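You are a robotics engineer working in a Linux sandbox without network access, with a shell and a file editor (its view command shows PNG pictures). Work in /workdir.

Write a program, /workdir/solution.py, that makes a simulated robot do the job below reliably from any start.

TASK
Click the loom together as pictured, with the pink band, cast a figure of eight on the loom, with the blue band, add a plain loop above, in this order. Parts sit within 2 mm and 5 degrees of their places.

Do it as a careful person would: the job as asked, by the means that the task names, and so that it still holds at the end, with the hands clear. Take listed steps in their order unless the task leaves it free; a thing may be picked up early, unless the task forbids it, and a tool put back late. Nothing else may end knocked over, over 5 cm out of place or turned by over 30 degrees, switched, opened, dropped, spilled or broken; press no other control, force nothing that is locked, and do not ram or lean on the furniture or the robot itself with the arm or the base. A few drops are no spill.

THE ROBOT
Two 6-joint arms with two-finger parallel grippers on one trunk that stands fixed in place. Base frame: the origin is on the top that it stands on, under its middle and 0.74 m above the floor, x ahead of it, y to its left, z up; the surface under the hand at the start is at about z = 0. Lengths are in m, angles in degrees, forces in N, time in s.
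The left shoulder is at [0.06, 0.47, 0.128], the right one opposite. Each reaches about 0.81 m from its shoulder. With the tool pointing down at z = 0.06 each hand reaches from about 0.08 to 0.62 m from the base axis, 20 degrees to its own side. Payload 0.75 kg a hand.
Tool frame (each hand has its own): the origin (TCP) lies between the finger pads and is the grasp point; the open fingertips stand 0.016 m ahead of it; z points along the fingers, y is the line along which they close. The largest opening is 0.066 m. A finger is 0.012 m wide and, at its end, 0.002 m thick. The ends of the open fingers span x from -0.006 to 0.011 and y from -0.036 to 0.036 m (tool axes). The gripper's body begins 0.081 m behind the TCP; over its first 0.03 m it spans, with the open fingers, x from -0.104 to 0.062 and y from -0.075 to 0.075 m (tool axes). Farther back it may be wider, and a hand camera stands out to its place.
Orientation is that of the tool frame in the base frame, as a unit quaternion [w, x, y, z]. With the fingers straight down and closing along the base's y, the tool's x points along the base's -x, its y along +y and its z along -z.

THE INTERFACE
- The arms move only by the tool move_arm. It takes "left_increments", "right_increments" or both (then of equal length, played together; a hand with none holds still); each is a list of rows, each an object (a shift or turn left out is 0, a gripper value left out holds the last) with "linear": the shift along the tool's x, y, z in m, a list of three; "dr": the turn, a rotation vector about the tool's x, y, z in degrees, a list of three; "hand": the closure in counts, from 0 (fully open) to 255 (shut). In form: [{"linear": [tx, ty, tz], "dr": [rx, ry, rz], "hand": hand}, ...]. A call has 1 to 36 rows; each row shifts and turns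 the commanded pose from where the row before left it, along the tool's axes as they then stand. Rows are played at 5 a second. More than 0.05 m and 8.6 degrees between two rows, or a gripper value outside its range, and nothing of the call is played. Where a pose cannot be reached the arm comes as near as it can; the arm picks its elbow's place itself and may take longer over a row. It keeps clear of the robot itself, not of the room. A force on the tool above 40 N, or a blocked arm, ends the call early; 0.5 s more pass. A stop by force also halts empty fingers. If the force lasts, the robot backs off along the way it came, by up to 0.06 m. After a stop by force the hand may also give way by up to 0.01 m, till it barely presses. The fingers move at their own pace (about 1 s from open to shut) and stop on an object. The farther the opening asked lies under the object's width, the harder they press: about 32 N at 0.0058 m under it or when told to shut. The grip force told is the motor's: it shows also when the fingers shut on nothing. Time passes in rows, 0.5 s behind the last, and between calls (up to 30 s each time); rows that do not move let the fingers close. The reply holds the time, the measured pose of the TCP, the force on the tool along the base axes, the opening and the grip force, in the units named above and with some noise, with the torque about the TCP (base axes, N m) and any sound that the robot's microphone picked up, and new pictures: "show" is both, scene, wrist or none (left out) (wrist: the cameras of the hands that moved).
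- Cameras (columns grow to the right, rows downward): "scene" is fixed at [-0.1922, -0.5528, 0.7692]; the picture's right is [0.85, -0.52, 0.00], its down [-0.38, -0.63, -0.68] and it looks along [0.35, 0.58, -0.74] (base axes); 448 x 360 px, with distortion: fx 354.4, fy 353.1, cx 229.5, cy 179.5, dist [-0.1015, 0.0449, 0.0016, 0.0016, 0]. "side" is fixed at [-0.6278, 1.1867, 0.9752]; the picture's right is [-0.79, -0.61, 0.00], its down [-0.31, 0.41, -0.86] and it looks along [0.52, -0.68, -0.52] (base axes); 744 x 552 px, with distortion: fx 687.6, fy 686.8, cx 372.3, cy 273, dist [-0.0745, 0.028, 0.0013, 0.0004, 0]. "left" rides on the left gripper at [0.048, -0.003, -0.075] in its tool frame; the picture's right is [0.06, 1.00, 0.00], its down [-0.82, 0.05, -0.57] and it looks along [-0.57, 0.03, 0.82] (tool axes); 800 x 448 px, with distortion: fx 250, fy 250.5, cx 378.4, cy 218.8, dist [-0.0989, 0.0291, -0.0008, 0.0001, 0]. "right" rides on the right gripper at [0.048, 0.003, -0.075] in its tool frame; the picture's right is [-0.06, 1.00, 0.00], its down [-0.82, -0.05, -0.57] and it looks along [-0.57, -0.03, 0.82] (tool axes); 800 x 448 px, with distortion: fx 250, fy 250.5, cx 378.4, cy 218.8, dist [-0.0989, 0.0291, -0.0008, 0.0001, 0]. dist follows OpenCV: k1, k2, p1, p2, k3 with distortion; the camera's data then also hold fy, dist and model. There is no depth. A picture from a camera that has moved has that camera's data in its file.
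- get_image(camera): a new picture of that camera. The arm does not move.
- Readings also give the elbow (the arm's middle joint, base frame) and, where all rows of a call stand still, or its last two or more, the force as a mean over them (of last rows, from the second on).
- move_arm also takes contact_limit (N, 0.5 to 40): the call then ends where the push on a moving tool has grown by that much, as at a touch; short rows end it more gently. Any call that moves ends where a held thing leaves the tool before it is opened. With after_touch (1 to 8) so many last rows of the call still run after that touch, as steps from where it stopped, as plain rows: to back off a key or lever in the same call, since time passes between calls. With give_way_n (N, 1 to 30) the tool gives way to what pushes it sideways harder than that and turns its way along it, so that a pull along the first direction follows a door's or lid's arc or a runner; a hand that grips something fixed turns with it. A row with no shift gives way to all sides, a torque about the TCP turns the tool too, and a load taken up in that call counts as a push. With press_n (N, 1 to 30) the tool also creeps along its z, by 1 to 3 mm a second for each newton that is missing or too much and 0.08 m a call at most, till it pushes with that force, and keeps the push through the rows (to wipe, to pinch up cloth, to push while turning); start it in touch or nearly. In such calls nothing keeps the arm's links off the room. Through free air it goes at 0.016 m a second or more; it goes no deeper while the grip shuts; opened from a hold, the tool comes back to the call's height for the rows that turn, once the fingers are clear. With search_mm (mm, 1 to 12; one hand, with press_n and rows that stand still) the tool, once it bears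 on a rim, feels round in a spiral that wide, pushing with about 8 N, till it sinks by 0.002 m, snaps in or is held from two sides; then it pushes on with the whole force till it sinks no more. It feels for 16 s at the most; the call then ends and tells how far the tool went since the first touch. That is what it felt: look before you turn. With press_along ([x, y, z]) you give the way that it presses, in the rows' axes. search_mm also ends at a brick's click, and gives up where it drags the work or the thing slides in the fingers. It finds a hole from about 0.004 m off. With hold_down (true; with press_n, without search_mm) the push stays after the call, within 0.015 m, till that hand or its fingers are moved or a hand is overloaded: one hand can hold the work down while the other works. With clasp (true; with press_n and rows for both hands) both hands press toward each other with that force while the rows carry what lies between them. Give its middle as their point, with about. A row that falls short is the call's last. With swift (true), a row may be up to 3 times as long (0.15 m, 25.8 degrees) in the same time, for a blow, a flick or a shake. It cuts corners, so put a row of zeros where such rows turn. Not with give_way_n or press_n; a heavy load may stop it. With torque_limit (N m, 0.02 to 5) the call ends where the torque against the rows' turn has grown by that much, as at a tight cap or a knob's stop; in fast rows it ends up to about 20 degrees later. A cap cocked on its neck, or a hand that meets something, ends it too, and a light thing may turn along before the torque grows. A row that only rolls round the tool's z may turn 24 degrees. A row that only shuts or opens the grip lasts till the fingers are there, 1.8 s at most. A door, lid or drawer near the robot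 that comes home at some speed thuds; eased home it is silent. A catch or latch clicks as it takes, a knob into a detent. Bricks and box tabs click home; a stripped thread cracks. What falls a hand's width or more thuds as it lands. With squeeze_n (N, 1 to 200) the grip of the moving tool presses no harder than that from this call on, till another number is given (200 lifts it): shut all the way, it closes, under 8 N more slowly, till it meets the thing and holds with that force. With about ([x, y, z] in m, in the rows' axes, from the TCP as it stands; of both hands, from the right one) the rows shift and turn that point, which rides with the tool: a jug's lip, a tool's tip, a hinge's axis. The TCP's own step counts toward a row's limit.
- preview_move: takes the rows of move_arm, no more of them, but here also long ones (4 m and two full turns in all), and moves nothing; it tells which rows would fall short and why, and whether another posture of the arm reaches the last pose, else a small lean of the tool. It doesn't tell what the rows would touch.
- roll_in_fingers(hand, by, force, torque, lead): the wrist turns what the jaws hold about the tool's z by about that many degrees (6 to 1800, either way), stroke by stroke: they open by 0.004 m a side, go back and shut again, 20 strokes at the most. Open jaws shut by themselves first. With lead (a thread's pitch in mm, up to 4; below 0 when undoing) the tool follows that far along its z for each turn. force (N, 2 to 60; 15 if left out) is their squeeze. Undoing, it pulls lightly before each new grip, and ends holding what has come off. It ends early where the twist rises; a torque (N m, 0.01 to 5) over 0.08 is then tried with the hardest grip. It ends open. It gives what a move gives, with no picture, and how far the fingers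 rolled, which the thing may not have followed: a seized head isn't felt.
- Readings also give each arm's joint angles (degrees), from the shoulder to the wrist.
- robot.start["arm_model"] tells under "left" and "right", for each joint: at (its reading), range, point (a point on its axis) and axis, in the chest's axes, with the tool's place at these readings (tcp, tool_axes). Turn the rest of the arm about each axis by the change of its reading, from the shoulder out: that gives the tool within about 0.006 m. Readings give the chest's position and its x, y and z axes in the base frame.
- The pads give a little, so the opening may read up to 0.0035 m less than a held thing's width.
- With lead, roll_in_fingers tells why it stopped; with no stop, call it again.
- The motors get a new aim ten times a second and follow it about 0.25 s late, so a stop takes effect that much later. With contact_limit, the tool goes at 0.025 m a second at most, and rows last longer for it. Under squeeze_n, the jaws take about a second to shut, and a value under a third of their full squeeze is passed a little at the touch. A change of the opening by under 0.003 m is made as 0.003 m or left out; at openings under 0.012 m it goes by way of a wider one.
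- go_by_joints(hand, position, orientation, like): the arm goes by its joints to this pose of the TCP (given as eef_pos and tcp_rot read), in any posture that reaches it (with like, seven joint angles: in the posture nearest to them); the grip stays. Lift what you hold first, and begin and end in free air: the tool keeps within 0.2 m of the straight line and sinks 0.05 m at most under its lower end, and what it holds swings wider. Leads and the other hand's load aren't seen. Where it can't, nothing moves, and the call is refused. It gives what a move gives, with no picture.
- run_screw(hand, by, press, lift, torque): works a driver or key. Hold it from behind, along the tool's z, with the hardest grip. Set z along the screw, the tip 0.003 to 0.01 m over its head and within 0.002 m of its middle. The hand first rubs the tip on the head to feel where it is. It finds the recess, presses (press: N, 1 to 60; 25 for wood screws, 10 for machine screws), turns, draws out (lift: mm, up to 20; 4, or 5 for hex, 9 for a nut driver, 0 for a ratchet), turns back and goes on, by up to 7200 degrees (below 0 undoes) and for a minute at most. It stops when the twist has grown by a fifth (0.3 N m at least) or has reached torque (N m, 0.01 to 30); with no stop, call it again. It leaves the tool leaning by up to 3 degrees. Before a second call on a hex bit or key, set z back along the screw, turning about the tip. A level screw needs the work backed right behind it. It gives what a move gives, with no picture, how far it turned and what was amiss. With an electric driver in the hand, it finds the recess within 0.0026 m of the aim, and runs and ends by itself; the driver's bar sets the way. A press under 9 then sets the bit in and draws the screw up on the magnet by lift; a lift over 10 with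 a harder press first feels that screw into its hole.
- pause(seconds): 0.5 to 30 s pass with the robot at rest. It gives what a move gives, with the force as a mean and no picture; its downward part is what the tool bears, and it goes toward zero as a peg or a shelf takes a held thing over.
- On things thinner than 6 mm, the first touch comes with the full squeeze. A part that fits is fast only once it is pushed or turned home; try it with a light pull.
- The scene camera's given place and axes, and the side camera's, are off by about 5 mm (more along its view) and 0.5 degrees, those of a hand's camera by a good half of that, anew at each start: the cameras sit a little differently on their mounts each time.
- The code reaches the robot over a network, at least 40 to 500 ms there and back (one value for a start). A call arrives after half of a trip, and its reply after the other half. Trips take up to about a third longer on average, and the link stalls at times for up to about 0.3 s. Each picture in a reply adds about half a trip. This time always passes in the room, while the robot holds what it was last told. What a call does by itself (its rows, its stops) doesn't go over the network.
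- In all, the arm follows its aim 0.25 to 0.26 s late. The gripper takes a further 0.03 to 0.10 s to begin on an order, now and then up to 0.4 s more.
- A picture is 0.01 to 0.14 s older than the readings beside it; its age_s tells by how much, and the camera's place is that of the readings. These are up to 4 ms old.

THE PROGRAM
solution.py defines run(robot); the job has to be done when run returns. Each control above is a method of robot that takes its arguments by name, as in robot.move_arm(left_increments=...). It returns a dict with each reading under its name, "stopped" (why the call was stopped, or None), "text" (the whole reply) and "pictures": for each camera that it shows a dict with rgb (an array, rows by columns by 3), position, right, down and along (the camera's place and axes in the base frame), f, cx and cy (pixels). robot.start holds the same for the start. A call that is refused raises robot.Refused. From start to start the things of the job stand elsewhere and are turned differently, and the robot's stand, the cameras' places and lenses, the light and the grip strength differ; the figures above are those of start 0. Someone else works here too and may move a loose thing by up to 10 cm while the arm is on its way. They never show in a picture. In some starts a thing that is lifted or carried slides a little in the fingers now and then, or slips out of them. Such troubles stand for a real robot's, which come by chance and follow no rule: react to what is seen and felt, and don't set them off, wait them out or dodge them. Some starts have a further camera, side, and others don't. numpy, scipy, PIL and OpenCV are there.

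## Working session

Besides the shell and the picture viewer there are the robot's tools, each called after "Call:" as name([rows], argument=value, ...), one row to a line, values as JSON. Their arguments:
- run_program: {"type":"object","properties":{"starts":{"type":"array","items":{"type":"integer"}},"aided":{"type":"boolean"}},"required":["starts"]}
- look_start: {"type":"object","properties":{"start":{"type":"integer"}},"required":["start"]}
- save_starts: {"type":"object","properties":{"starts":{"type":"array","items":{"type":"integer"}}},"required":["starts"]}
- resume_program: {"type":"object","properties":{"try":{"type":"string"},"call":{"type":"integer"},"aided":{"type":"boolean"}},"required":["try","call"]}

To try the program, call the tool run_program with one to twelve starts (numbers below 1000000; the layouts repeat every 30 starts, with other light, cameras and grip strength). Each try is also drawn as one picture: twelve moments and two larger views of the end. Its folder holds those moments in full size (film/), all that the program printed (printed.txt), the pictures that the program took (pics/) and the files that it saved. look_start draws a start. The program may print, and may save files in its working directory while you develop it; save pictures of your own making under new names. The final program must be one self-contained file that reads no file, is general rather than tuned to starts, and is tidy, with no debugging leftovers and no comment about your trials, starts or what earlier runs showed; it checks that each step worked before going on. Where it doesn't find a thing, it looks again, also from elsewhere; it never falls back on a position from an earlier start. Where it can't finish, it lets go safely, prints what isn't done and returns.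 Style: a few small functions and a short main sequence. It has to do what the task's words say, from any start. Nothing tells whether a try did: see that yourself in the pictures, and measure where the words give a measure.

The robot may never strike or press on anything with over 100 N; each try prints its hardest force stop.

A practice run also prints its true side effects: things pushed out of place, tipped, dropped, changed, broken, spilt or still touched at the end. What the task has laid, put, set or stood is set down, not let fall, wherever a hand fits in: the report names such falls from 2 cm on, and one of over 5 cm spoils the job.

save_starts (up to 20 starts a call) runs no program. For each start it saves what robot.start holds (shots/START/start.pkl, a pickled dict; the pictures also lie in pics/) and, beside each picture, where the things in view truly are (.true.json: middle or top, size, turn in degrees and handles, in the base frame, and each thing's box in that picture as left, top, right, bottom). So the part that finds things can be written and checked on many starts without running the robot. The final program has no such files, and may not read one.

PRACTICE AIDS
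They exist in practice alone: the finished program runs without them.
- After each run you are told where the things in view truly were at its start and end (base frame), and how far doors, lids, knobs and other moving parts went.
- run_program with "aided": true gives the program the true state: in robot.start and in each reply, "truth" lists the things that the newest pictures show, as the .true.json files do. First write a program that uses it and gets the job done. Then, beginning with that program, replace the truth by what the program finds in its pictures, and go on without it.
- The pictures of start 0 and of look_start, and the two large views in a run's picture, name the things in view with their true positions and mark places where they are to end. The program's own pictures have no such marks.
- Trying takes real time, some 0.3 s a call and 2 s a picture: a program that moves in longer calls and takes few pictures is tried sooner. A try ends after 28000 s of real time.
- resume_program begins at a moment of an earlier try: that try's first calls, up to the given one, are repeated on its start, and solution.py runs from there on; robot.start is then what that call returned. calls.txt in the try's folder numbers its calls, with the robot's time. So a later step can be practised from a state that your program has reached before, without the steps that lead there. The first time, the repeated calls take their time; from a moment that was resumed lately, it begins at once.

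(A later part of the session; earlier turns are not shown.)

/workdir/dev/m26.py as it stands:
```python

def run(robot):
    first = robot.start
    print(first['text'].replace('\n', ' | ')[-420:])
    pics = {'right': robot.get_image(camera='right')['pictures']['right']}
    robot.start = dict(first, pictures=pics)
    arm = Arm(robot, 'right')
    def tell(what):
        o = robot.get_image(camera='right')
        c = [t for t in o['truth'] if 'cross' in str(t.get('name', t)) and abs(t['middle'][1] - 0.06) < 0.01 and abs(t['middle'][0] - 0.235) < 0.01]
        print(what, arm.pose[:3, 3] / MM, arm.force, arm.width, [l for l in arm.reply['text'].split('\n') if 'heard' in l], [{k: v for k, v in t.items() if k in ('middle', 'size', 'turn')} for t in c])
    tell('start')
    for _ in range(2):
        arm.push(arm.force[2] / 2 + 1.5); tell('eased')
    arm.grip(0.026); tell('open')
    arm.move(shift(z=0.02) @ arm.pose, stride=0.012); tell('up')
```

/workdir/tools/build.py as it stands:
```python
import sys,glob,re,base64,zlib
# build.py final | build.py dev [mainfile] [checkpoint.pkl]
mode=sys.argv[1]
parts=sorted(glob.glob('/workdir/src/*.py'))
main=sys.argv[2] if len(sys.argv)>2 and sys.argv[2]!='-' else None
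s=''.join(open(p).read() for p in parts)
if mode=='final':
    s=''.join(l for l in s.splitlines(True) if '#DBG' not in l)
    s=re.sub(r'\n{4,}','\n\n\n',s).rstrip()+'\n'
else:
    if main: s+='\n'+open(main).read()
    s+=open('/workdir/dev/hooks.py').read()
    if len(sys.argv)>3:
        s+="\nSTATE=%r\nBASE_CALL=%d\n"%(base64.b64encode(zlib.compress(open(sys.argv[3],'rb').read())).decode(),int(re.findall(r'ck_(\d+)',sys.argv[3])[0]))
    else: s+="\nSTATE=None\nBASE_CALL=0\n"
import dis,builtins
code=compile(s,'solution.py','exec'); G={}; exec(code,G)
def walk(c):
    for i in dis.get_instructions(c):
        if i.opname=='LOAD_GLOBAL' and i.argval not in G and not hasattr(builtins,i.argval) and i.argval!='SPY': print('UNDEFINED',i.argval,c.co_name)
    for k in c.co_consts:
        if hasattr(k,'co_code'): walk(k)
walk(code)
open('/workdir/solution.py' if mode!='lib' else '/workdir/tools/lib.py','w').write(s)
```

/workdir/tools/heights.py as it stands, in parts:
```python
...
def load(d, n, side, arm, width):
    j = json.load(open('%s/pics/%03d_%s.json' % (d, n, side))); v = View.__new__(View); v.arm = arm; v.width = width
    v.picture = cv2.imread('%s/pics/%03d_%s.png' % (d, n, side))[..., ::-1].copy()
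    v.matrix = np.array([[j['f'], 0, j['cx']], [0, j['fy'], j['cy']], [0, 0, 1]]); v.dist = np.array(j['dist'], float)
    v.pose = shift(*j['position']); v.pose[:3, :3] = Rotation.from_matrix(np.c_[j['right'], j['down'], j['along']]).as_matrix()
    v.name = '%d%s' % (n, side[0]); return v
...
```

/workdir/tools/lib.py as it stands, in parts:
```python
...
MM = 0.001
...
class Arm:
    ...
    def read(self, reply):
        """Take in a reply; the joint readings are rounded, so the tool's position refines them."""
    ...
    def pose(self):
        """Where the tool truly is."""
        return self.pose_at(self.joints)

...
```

Call:
resume_program(try="077_start142", call=201, aided=true)

```text
start 142: the program ran to its end; ended at 344 s after 2 calls; force stops 0; side effects: cross piece is still touched; picture: runs/078_start142/film.png
truly, at the start (base frame, m): cross piece middle [0.387, -0.202, 0.005], turned 165.0 degrees; cross piece middle [0.102, -0.051, 0.005], turned -68.0 degrees; cross piece middle [0.235, -0.447, 0.005], turned -30.0 degrees; cross piece middle [0.041, -0.257, 0.005], turned 128.0 degrees; peg bar middle [0.308, 0.244, 0.004], turned -179.0 degrees; peg bar middle [0.341, 0.196, 0.004], turned -9.0 degrees; peg bar middle [0.033, 0.134, 0.004], turned -102.0 degrees; peg bar middle [0.363, 0.099, 0.004], turned 163.0 degrees; loom board middle [0.235, -0.03, 0.009], turned -90.0 degrees; cast-on chart middle [0.499, -0.25, 0.089], turned -90.0 degrees; leaflet middle [0.559, 0.179, 0.133], turned -89.0 degrees
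truly, at the end (base frame, m): cross piece middle [0.387, -0.202, 0.005], turned 165.0 degrees; cross piece middle [0.102, -0.051, 0.005], turned -68.0 degrees; cross piece middle [0.235, -0.447, 0.005], turned -30.0 degrees; cross piece middle [0.235, 0.06, 0.019], turned 90.0 degrees; peg bar middle [0.308, 0.244, 0.004], turned -179.0 degrees; peg bar middle [0.341, 0.196, 0.004], turned -9.0 degrees; peg bar middle [0.033, 0.134, 0.004], turned -102.0 degrees; peg bar middle [0.363, 0.099, 0.004], turned 163.0 degrees; loom board middle [0.235, -0.03, 0.009], turned -90.0 degrees; leaflet middle [0.559, 0.179, 0.133], turned -89.0 degrees; cast-on chart middle [0.499, -0.25, 0.089], turned -90.0 degrees
n force: [-0.69, -0.83, 24.44] | right_wrist_torque: [0.0, 0.13, 0.06] | right_width: 0.0129 | right_finger_force: 32.9 | right_joint angles: [70.3, 49.4, 0.0, 48.6, 0.9, 84.6, 69.1] | right_elbow: [0.1499, -0.2189, 0.278] | right joints allow a turn about the tool's z of: [100.0, -240.0] | chest position: [0.0001, -0.0001, 0.1279] | chest axes: [[1.0, 0.0, 0.0002], [0.0, 1.0, 0.0], [-0.0002, 0.0, 1.0]] | heard: snap
CRASH KeyError('middle')
cpu 0 calls 2 t 0
```

```bash
cd /workdir; python - <<'E'
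import json,glob
print(json.dumps(json.load(open(glob.glob('shots/1/pics/*left.true.json')[0])))[:420])
p='dev/m26.py'; s=open(p).read()
a=s.index("        c = [t for"); b=s.index("    tell('start')")
s=s[:a]+'''        c = [[v for k, v in t.items() if k.startswith(('mid', 'size'))] for t in o['truth'] if 'cross' in str(t) and '0.235' in str(t)]
        print(what, arm.pose[:3, 3] / MM, arm.joints, arm.force, [l for l in arm.reply['text'].split('\\n') if 'heard' in l], c)
'''+s[b:]
s=s.replace("    print(first['text'].replace('\\n', ' | ')[-420:])\n","")
open(p,'w').write(s)
E
python tools/build.py dev dev/m26.py
```

```text
{"time_s": 0.0, "things": [{"name": "cross piece", "centre": [0.207, -0.308, 0.005], "size": [0.014, 0.043, 0.009], "yaw": 66.0, "tilt": 0, "foot_top_z": [0.0, 0.009]}, {"name": "cross piece", "centre": [0.272, -0.407, 0.005], "size": [0.014, 0.043, 0.009], "yaw": -111.0, "tilt": 0, "foot_top_z": [0.0, 0.009]}, {"name": "cross piece", "centre": [0.301, -0.509, 0.005], "size": [0.014, 0.043, 0.009], "yaw": -59.0, "til
```

Call:
resume_program(try="077_start142", call=201, aided=true)

```text
start 142: the program ran to its end; ended at 350 s after 10 calls; force stops 0; side effects: cross piece is still touched; picture: runs/079_start142/film.png
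truly, at the start (base frame, m): cross piece middle [0.387, -0.202, 0.005], turned 165.0 degrees; cross piece middle [0.102, -0.051, 0.005], turned -68.0 degrees; cross piece middle [0.235, -0.447, 0.005], turned -30.0 degrees; cross piece middle [0.041, -0.257, 0.005], turned 128.0 degrees; peg bar middle [0.308, 0.244, 0.004], turned -179.0 degrees; peg bar middle [0.341, 0.196, 0.004], turned -9.0 degrees; peg bar middle [0.033, 0.134, 0.004], turned -102.0 degrees; peg bar middle [0.363, 0.099, 0.004], turned 163.0 degrees; loom board middle [0.235, -0.03, 0.009], turned -90.0 degrees; cast-on chart middle [0.499, -0.25, 0.089], turned -90.0 degrees; leaflet middle [0.559, 0.179, 0.133], turned -89.0 degrees
truly, at the end (base frame, m): cross piece middle [0.387, -0.202, 0.005], turned 165.0 degrees; cross piece middle [0.102, -0.051, 0.005], turned -68.0 degrees; cross piece middle [0.235, -0.447, 0.005], turned -30.0 degrees; cross piece middle [0.235, 0.06, 0.019], turned 90.0 degrees; peg bar middle [0.308, 0.244, 0.004], turned -179.0 degrees; peg bar middle [0.341, 0.196, 0.004], turned -9.0 degrees; peg bar middle [0.033, 0.134, 0.004], turned -102.0 degrees; peg bar middle [0.363, 0.099, 0.004], turned 163.0 degrees; loom board middle [0.235, -0.03, 0.009], turned -90.0 degrees; leaflet middle [0.559, 0.179, 0.133], turned -89.0 degrees; cast-on chart middle [0.499, -0.25, 0.089], turned -90.0 degrees
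start [243.9   53.29  36.7 ] [70.31 49.39 48.59  0.9  84.59 69.1 ] [-0.69 -0.83 24.44] ['heard: snap'] [[[0.014, 0.043, 0.009]], [[0.014, 0.043, 0.009]]]
eased [243.91  53.42  36.69] [70.32 49.59 48.21  0.91 84.92 69.  ] [-3.4  -8.31 14.33] [] [[[0.014, 0.043, 0.009]], [[0.014, 0.043, 0.009]]]
eased [243.91  53.42  36.67] [70.31 49.65 48.1   0.91 85.02 69.  ] [-1.33 -4.35 12.46] [] [[[0.014, 0.043, 0.009]], [[0.014, 0.043, 0.009]]]
open [243.71  49.43  35.28] [70.3  49.86 48.01  0.6  86.13 69.  ] [ -3.36 -12.55  12.96] [] [[[0.014, 0.043, 0.009]], [[0.014, 0.043, 0.009]]]
up [243.09  48.09  36.08] [70.28 51.05 45.67  0.69 88.79 69.1 ] [-1.3 -4.5 -2.4] [] [[[0.014, 0.043, 0.009]], [[0.014, 0.043, 0.009]]]
cpu 0 calls 10 t 350
```

```bash
cd /workdir; cat > solution.py <<'E'
def run(robot):
    s = robot.start
    print([s.get('right_' + k) for k in ('eef_pos', 'joint angles', 'mean force', 'wrist_force', 'wrist_torque', 'width')], 'heard' in s['text'] and s['text'][-30:])
E
```

```text
(no output)
```

Call:
resume_program(try="077_start142", call=204)

```text
start 142: the program ran to its end; ended at 348 s after 0 calls; force stops 0; side effects: none; picture: runs/080_start142/film.png
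truly, at the start (base frame, m): cross piece middle [0.387, -0.202, 0.005], turned 165.0 degrees; cross piece middle [0.102, -0.051, 0.005], turned -68.0 degrees; cross piece middle [0.235, -0.447, 0.005], turned -30.0 degrees; cross piece middle [0.041, -0.257, 0.005], turned 128.0 degrees; peg bar middle [0.308, 0.244, 0.004], turned -179.0 degrees; peg bar middle [0.341, 0.196, 0.004], turned -9.0 degrees; peg bar middle [0.033, 0.134, 0.004], turned -102.0 degrees; peg bar middle [0.363, 0.099, 0.004], turned 163.0 degrees; loom board middle [0.235, -0.03, 0.009], turned -90.0 degrees; cast-on chart middle [0.499, -0.25, 0.089], turned -90.0 degrees; leaflet middle [0.559, 0.179, 0.133], turned -89.0 degrees
truly, at the end (base frame, m): cross piece middle [0.387, -0.202, 0.005], turned 165.0 degrees; cross piece middle [0.102, -0.051, 0.005], turned -68.0 degrees; cross piece middle [0.235, -0.447, 0.005], turned -30.0 degrees; cross piece middle [0.235, 0.06, 0.019], turned 90.0 degrees; peg bar middle [0.308, 0.244, 0.004], turned -179.0 degrees; peg bar middle [0.341, 0.196, 0.004], turned -9.0 degrees; peg bar middle [0.033, 0.134, 0.004], turned -102.0 degrees; peg bar middle [0.363, 0.099, 0.004], turned 163.0 degrees; loom board middle [0.235, -0.03, 0.009], turned -90.0 degrees; blue band middle [0.345, -0.056, 0.015]; leaflet middle [0.559, 0.179, 0.133], turned -89.0 degrees; cast-on chart middle [0.499, -0.25, 0.089], turned -90.0 degrees
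[[0.2437, 0.0492, 0.0351], [70.3, 50.0, 0.0, 47.9, 0.6, 86.3, 69.0], [-3.25, -11.96, 11.78], [-4.1, -13.8, 11.1], [0.17, -0.03, 0.03], 0.0244] False
```

Call:
resume_program(try="077_start142", call=203)

```text
start 142: the program ran to its end; ended at 346 s after 0 calls; force stops 0; side effects: cross piece is still touched; picture: runs/081_start142/film.png
truly, at the start (base frame, m): cross piece middle [0.387, -0.202, 0.005], turned 165.0 degrees; cross piece middle [0.102, -0.051, 0.005], turned -68.0 degrees; cross piece middle [0.235, -0.447, 0.005], turned -30.0 degrees; cross piece middle [0.041, -0.257, 0.005], turned 128.0 degrees; peg bar middle [0.308, 0.244, 0.004], turned -179.0 degrees; peg bar middle [0.341, 0.196, 0.004], turned -9.0 degrees; peg bar middle [0.033, 0.134, 0.004], turned -102.0 degrees; peg bar middle [0.363, 0.099, 0.004], turned 163.0 degrees; loom board middle [0.235, -0.03, 0.009], turned -90.0 degrees; cast-on chart middle [0.499, -0.25, 0.089], turned -90.0 degrees; leaflet middle [0.559, 0.179, 0.133], turned -89.0 degrees
truly, at the end (base frame, m): cross piece middle [0.387, -0.202, 0.005], turned 165.0 degrees; cross piece middle [0.102, -0.051, 0.005], turned -68.0 degrees; cross piece middle [0.235, -0.447, 0.005], turned -30.0 degrees; cross piece middle [0.235, 0.06, 0.019], turned 90.0 degrees; peg bar middle [0.308, 0.244, 0.004], turned -179.0 degrees; peg bar middle [0.341, 0.196, 0.004], turned -9.0 degrees; peg bar middle [0.033, 0.134, 0.004], turned -102.0 degrees; peg bar middle [0.363, 0.099, 0.004], turned 163.0 degrees; loom board middle [0.235, -0.03, 0.009], turned -90.0 degrees; leaflet middle [0.559, 0.179, 0.133], turned -89.0 degrees; cast-on chart middle [0.499, -0.25, 0.089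], turned -90.0 degrees
[[0.2439, 0.0534, 0.0367], [70.4, 49.7, 0.0, 48.0, 0.8, 85.1, 69.0], [-1.38, -3.92, 11.17], [-1.2, -3.3, 11.2], [0.13, -0.01, 0.05], 0.0129] False
```

```bash
cd /workdir; cp dev/final_076.py solution.py
```

```text
(no output)
```

```bash
cd /workdir && cmp solution.py dev/final_076.py && echo same && wc -l solution.py src/*
```

```text
same
  1868 solution.py
    79 src/10_geometry.py
   178 src/20_view.py
   197 src/25_parts.py
   292 src/30_arm.py
   312 src/40_scene.py
   254 src/45_search.py
   339 src/50_handling.py
   231 src/60_bands.py
    30 src/70_main.py
  3780 total
```

```bash
cd /workdir && cat src/50_handling.py
```

```text
# ---------------------------------------------------------------- planning

def over(tool):
    """The pose from which a part is looked at before it is gripped."""
    return shift(z=0.03) @ tool @ shift(-0.01)


def can_hold(scene, arm, grip, pose, bend):
    """Whether the hand fits round a part at this pose and can come and go, with its elbow bent at least so far."""
    tool = pose @ grip.pose
    if not (arm.solve(tool)[2] > bend and all(scene.allows(arm, place) for place in (tool, over(tool)))):
        return False
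    fingers = carry(tool, finger_points(grip.opening))
    return bool((scene.height_at(fingers) <= np.maximum(fingers[:, 2], 0)).all())


def holds(scene, part, pose, bend):
    return ((arm, grip) for grip in part.grips(pose) for arm in scene.arms if can_hold(scene, arm, grip, pose, bend))


def free_places(scene, hull, start, toward):
    """Level frames in which a hull is on the open table, those on the way from a point toward a pose first."""
    room = ndimage.distance_transform_edt(scene.table & (scene.heights == 0)) * MAP_STEP
    spots = MAP[::8, ::8][(room > 0.02)[::8, ::8] & (norm(MAP[::8, ::8], axis=-1) > 0.1)]
    spots = spots[np.argsort(norm(spots - start, axis=1) + 1.5 * norm(spots - toward[:3, 3], axis=1))][:500]
    yaws = sorted(range(0, 360, 30), key=lambda yaw: abs(wrap(yaw - yaw_of(toward))))
    places = (flat(x, y, yaw) for (x, y, _), yaw in product(spots, yaws))
    return (place for place in places if on_map(room, carry(place, hull)).min() > 0.015)


def plan(scene, part, seats, bend):
    """How many moves take the part to one of these seats, and the first move's arm, grip and goal; or None."""
    def permitted(arm, grip, pose):
        return scene.permits(arm, [over(pose @ grip.pose), pose @ grip.pose])

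    def places(rest):
        return (place @ rest for place in free_places(scene, carry(rest, part.hull), part.middle, seats[0]))

    def moves(options, goals):
        return ((arm, grip, goal) for goal in goals for arm, grip in options
                if (goal @ grip.pose)[2, 2] < -0.57 and can_hold(scene, arm, grip, goal, later))

    def finishes(pose, bend):
        return (end for end in ends if upright(pose) and can_hold(scene, *end[:2], pose, bend))

    scene.map_parts(without=part)
    later = max(bend, 35) + 2
    ends = [(arm, grip, seat) for seat, grip, arm in product(seats, part.home_grips, scene.arms)
            if scene.allows(arm, over(seat @ grip.pose)) and arm.solve(seat @ grip.pose)[2] > 45]
    ends.sort(key=lambda end: -ease(end[0], end[2] @ end[1].pose))
    for arm, grip, seat in finishes(part.pose, bend):
        if permitted(arm, grip, part.pose) and permitted(arm, grip, seat):
            return 1, (arm, grip, seat)
    ends = [end for end in ends if permitted(*end)]
    first = list(islice((hold for hold in holds(scene, part, part.pose, bend) if permitted(*hold, part.pose)), 6))
    if not first:
        return None
    stands = list(islice((place for place in places(np.eye(4)) if any(finishes(place, later))), 300))
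    for move in islice(moves(first, stands), 20):
        if permitted(*move):
            return 2, move
    for rest in sorted(part.rests, key=upright, reverse=True) if stands else []:
        for move in islice(moves(first, places(rest)), 300):
            second = list(islice(holds(scene, part, move[2], later), 6))
            if any(moves(second, stands[::3])) and permitted(*move):
                return 3, move
    return None


def ease(arm, tool):
    """How comfortable a pose is: the arm not stretched and the wrist not wound up."""
    joints = arm.solve(tool)
    return min(joints[2], 70) - abs(joints[5]) / 30


def choose_move(scene, kind, seats):
    """The loose part of a kind that is fewest moves from these seats, their number and the first of them; or None.

    A part that has fallen on the board comes first.
    """
    loose = [part for part in scene.loose if isinstance(part, kind)]
    for parts, bend in product(([part for part in loose if part.raised], loose), (45, 35, 20)):
        plans = []
        for part in parts:
            found = plan(scene, part, seats, bend)
            plans += [(part, *found)] if found else []
            if found and found[0] == 1:
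                break
        if plans:
            return min(plans, key=lambda entry: entry[1])
    return None


# ---------------------------------------------------------------- handling

def rise(arm, height=0.03):
    goal = arm.lifted(arm.pose, height)
    for _ in range(3):
        if arm.pose[2, 3] < goal[2, 3] - 0.005:
            arm.move(goal, stride=0.012)


def descend(arm, tool):
    """Bring the open fingers down to a pose from over it."""
    arm.move(shift(z=0.014) @ tool)
    arm.settle(shift(z=0.014) @ tool, 1.5, 3.0, 3)
    for _ in range(3):
        arm.move(shift(z=0.006) @ tool, stride=0.004)
        n = len(TRACE)  #DBG
        arm.land(tool, 0.7)
        miss = (arm.pose - tool)[:3, 3] / MM
        say('  down', sum(t[0] == 'land' for t in TRACE[n:]), miss, step_between(tool, arm.pose)[3:], arm.force)  #DBG
        if -1.5 < miss[2] < 2.5 and norm(miss[:2]) < 1.5:
            break
    arm.relax()


def locate(scene, arm, part, grip):
    """Bring the hand over a part and find its pose again; where it shows faintly from there, look across it."""
    scene.travel(arm, over(part.pose @ grip.pose), opening=grip.opening)
    pose = part.fit(arm.look(), part.pose, part.doubt())
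    say('  located', VIEWS[-1].name, VIEWS[-1].count, None if pose is None else step_between(part.pose, pose))  #DBG
    if pose is not None:
        return pose
    scene.map_parts()
    views = scene.views_across(flat(*part.middle[:2], yaw_of(part.pose)), 0.165, part.hull[:, :2].max(0) / MM + 8, arm)
    poses = [pose for pose in (part.fit(view, part.pose, part.doubt()) for view in views) if pose is not None]
    say('  across', [(v.name, float(v.count)) for v in views], [step_between(part.pose, pose)[:3] for pose in poses])  #DBG
    if not poses:
        raise Trouble('a %s was not where it had been' % part.name)
    pose = poses[0] @ nudge(step_between(poses[0], poses[-1]) / 2)
    scene.make_way(arm)
    scene.map_parts(without=part)
    scene.travel(arm, over(pose @ grip.pose), opening=grip.opening)
    return pose


def pick(scene, arm, part, grip):
    """Grip a part and lift it; gives its pose in the tool's frame."""
    part.pose = locate(scene, arm, part, grip)
    descend(arm, part.pose @ grip.pose)
    arm.grip(0, grip.squeeze)
    say('  gripped', arm.width, step_between(part.pose @ grip.pose, arm.pose), arm.force)  #DBG
    if abs(arm.width - grip.width) > 0.0035:
        let_go(arm, grip.opening)
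        raise Trouble('a %s was missed' % part.name)
    held = inv(arm.pose) @ part.pose
    held[1, 3] = inv(grip.pose)[1, 3]
    arm.load = carry(held, part.hull)
    rise(arm, 0.025)
    return held


def let_go(arm, opening):
    arm.grip(opening)
    arm.load = NOTHING
    rise(arm)


def measure_held(part, grip, view, held, doubt):
    """The pose in the tool's frame of the part in the fingers, where it may have slid; None if it hardly shows."""
    if view.width < grip.width - 0.004:
        raise Trouble('a %s slipped from the fingers' % part.name)
    for spread in (1, 4):
        pose = part.fit(view, view.arm.pose @ held, np.multiply(doubt, spread))
        say('  in hand', view.name, view.count, None if pose is None else step_between(view.arm.pose @ held, pose), view.arm.width)  #DBG
        if pose is not None:
            return inv(view.arm.pose) @ pose
    return None


def set_down(arm, tool, opening):
    """Lower the hand onto a pose from over it, till its load rests on the table, and let go there."""
    arm.move(shift(z=0.007) @ tool, stride=0.008)
    arm.land(tool, 1.5, 2 * MM)
    say('  put', step_between(tool, arm.pose), arm.force)  #DBG
    if (arm.pose - tool)[2, 3] > 0.008 and arm.force[2] < TOUCH:
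        raise Trouble('the %s arm did not get down to the table' % arm.side)
    miss = (arm.pose - tool)[:2, 3]
    arm.relax()
    let_go(arm, opening)
    return miss


def put_down(scene, arm, part, grip, held, goal):
    """Set the held part down on the table, where it is taken up in another way."""
    scene.travel(arm, shift(z=0.025) @ goal @ inv(held))
    seen = measure_held(part, grip, arm.look(), held, [1.0, 1.0, 1.0, 2, 2, 2])
    tool = goal @ inv(held if seen is None else seen)
    part.pose = shift(*set_down(arm, tool, grip.opening)) @ goal


def set_aside(scene, arm):
    """Set the hand's load down on the nearest open table, at the slant that it has."""
    slanted = turn('z', -yaw_of(arm.pose)) @ shift(*-arm.pose[:3, 3]) @ arm.pose
    hull = carry(slanted, np.r_[arm.load, finger_points(arm.width + 0.012)[:54]])
    for place in free_places(scene, hull, arm.pose[:3, 3], arm.pose):
        tool = shift(z=-hull[:, 2].min()) @ place @ slanted
        if scene.allows(arm, tool, margin=4) and arm.solve(tool)[2] > 45 and scene.permits(arm, [tool]):
            scene.travel(arm, shift(z=0.025) @ tool)
            return set_down(arm, tool, arm.width + 0.012)
    raise Trouble('there is no room on the table')


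def empty_hand(scene, arm):
    """Lift the hand clear and put down whatever it still holds, which may slip on the way."""
    for _ in range(4):
        with suppress(Trouble):
            rise(arm, 0.025)
            if len(arm.load) and arm.width > 0.0003:
                set_aside(scene, arm)
            arm.load = NOTHING
            return


def sight_board(scene, arm):
    """A picture, with the arm's calibration touched up so that it shows the board in its place."""
    view = arm.look()
    seen, _, count = fit_board(view, inv(scene.board) @ view.pose, [1.0] * 3 + [0.1] * 3, (8, 4, 3))
    if count > 60:
        arm.tweak = scene.board @ seen @ inv(view.pose) @ arm.tweak
        say('  tweak', count, (scene.board @ seen - view.pose)[:3, 3] / MM)  #DBG
        view.pose = scene.board @ seen
    return view


def press(arm, floor):
    """Push ever harder until something snaps in; give up if the tool stays high over its floor or slides past it.

    A light push is kept at the end, so that the hand cannot pull the part out again.
    """
    with suppress(Trouble):
        for force in range(7, 38, 3):
            if arm.snapped or force > 13 and not -2 * MM < (arm.pose - floor)[2, 3] < 3 * MM:
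                break
            arm.push(force)
            say('  push', force, (arm.pose - floor)[:3, 3] / MM, arm.force, arm.snapped)  #DBG
        for _ in range(2):
            arm.push(arm.force[2] / 2 + 1.5)
        say('  eased', (arm.pose - floor)[:3, 3] / MM, arm.force)  #DBG


def insert(scene, arm, part, grip, held, seat):
    """Line the held part up with its seat, lower it in and push, until it has snapped in or is down in it."""
    scene.travel(arm, shift(z=0.03) @ seat @ inv(held))
    for x, y in ((0, 0), (0, 0), (0, 0), (0.8, 0), (-0.8, 0), (0, 0.7), (0, -0.7), (0, 0)):
        arm.move(shift(z=part.lead_in + 0.006) @ seat @ inv(held), stride=0.008)
        view = sight_board(scene, arm)
        held = measure_held(part, grip, view, held, [2, 0.7, 0.6, 0.5, 1, 1.5])
        if held is None:
            raise Trouble('a %s shifted in the fingers' % part.name)
        if part.backwards(view, arm.pose @ held):
            raise Backwards('a %s is the wrong way round' % part.name)
        aim = seat @ shift(x * MM, y * MM)
        n = len(TRACE)  #DBG
        arm.land(shift(z=part.lead_in) @ aim @ inv(held), 0.4, part.lead_in)
        say('  landed', sum(t[0] == 'land' for t in TRACE[n:]), step_between(seat, arm.pose @ held), arm.force)  #DBG
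        if arm.snapped or norm(step_between(aim, arm.pose @ held)[:2]) < part.play:
            press(arm, aim @ inv(held))
            if arm.snapped or (arm.pose @ held - seat)[2, 3] < 1.5 * MM:
                return
    raise Trouble('a %s did not go into its seat' % part.name)


def thumb_in(arm, part):
    """Press a part that lies in its seat home with the fingertips, which stand aslant on its rims."""
    floors = [part.pose @ shift(*part.crown) @ reach_down(0, yaw) for yaw in (45, 135, 225, 315)]
    floor = min(floors, key=lambda pose: norm(arm.solve(pose) - arm.joints))
    arm.grip(part.crown_width)
    descend(arm, shift(z=1.5 * MM) @ floor)
    press(arm, floor)
    rise(arm, 0.02)


def click_in(scene, arm, part, grip, held, seat):
    """Put the held part in its seat, anew if need be; it is in once it was heard to snap and is not seen elsewhere."""
    for _ in range(3):
        insert(scene, arm, part, grip, held, seat)
        let_go(arm, grip.opening)
        pose = part.fit(sight_board(scene, arm), seat, [1, 1, 1, 0.5, 0.5, 1])
        say('  seated', arm.snapped, VIEWS[-1].name, VIEWS[-1].count, None if pose is None else step_between(seat, pose))  #DBG
        part.pose, miss = seat, 0 if pose is None else norm(step_between(seat, pose)[:2])
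        if not arm.snapped and pose is not None and miss < 1.5:
            thumb_in(arm, part)
        if arm.snapped and miss < 3:
            scene.loose.remove(part)
            scene.seated.append(part)
            return
        held = pick(scene, arm, part, grip)
    raise Trouble('a %s did not snap in' % part.name)


def recover(scene, arm, part, grip, trouble):
    """After a move has failed: note where, put down what the hand holds and find the part again."""
    scene.failed.append((arm, arm.pose))
    carried = len(arm.load)
    empty_hand(scene, arm)
    held = arm.pose @ inv(grip.pose) @ turn('z', 180 * isinstance(trouble, Backwards))
    scene.loose.remove(part)
    scene.map_parts()
    search(scene, type(part), flat(*held[:2, 3], yaw_of(held)) if carried else part.pose)


def advance(scene, part, count, move):
    """Make the first of so many moves that take a part to its seat; tells whether it is in."""
    arm, grip, goal = move
    say(part.name, count, arm.side, part.pose[:2, 3] / MM, '->', goal[:2, 3] / MM, np.round(yaw_of(goal)), 'tilt', np.round(np.degrees(np.arccos(-(part.pose @ grip.pose)[2, 2]))), 'J3', arm.solve(part.pose @ grip.pose)[2].round(), SPY.n + BASE_CALL)  #DBG
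    try:
        scene.map_parts()
        scene.make_way(arm)
        scene.map_parts(without=part)
        (click_in if count == 1 else put_down)(scene, arm, part, grip, pick(scene, arm, part, grip), goal)
    except Trouble as trouble:
        trouble_seen(scene, arm, trouble)  #DBG
        recover(scene, arm, part, grip, trouble)
    scene.map_parts()
    if part not in scene.seated: checkpoint(scene, 'put down')  #DBG
    return part in scene.seated


def fill_seat(scene, kind, seat):
    """Click a part of a kind into a seat; with none in reach, look for them all anew."""
    seats = [scene.board @ seat @ turn('z', yaw) for yaw in kind.ways]
    for _ in range(14):
        choice = choose_move(scene, kind, seats)
        if choice is None:
            say('NO PLAN', [p.middle / MM for p in scene.loose if isinstance(p, kind)]); checkpoint(scene, 'no plan')  #DBG
            loose = [part for part in scene.loose if isinstance(part, kind)]
            scene.loose, scene.failed = [part for part in scene.loose if part not in loose], []
            scene.map_parts()
            search(scene, kind, loose[0].pose if loose else scene.board @ kind.rests[0])
            choice = choose_move(scene, kind, seats)
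        if choice is None:
            raise Trouble('no %s is within reach' % kind.name)
        if advance(scene, *choice):
            return
    raise Trouble('no %s could be brought to its seat' % kind.name)
```

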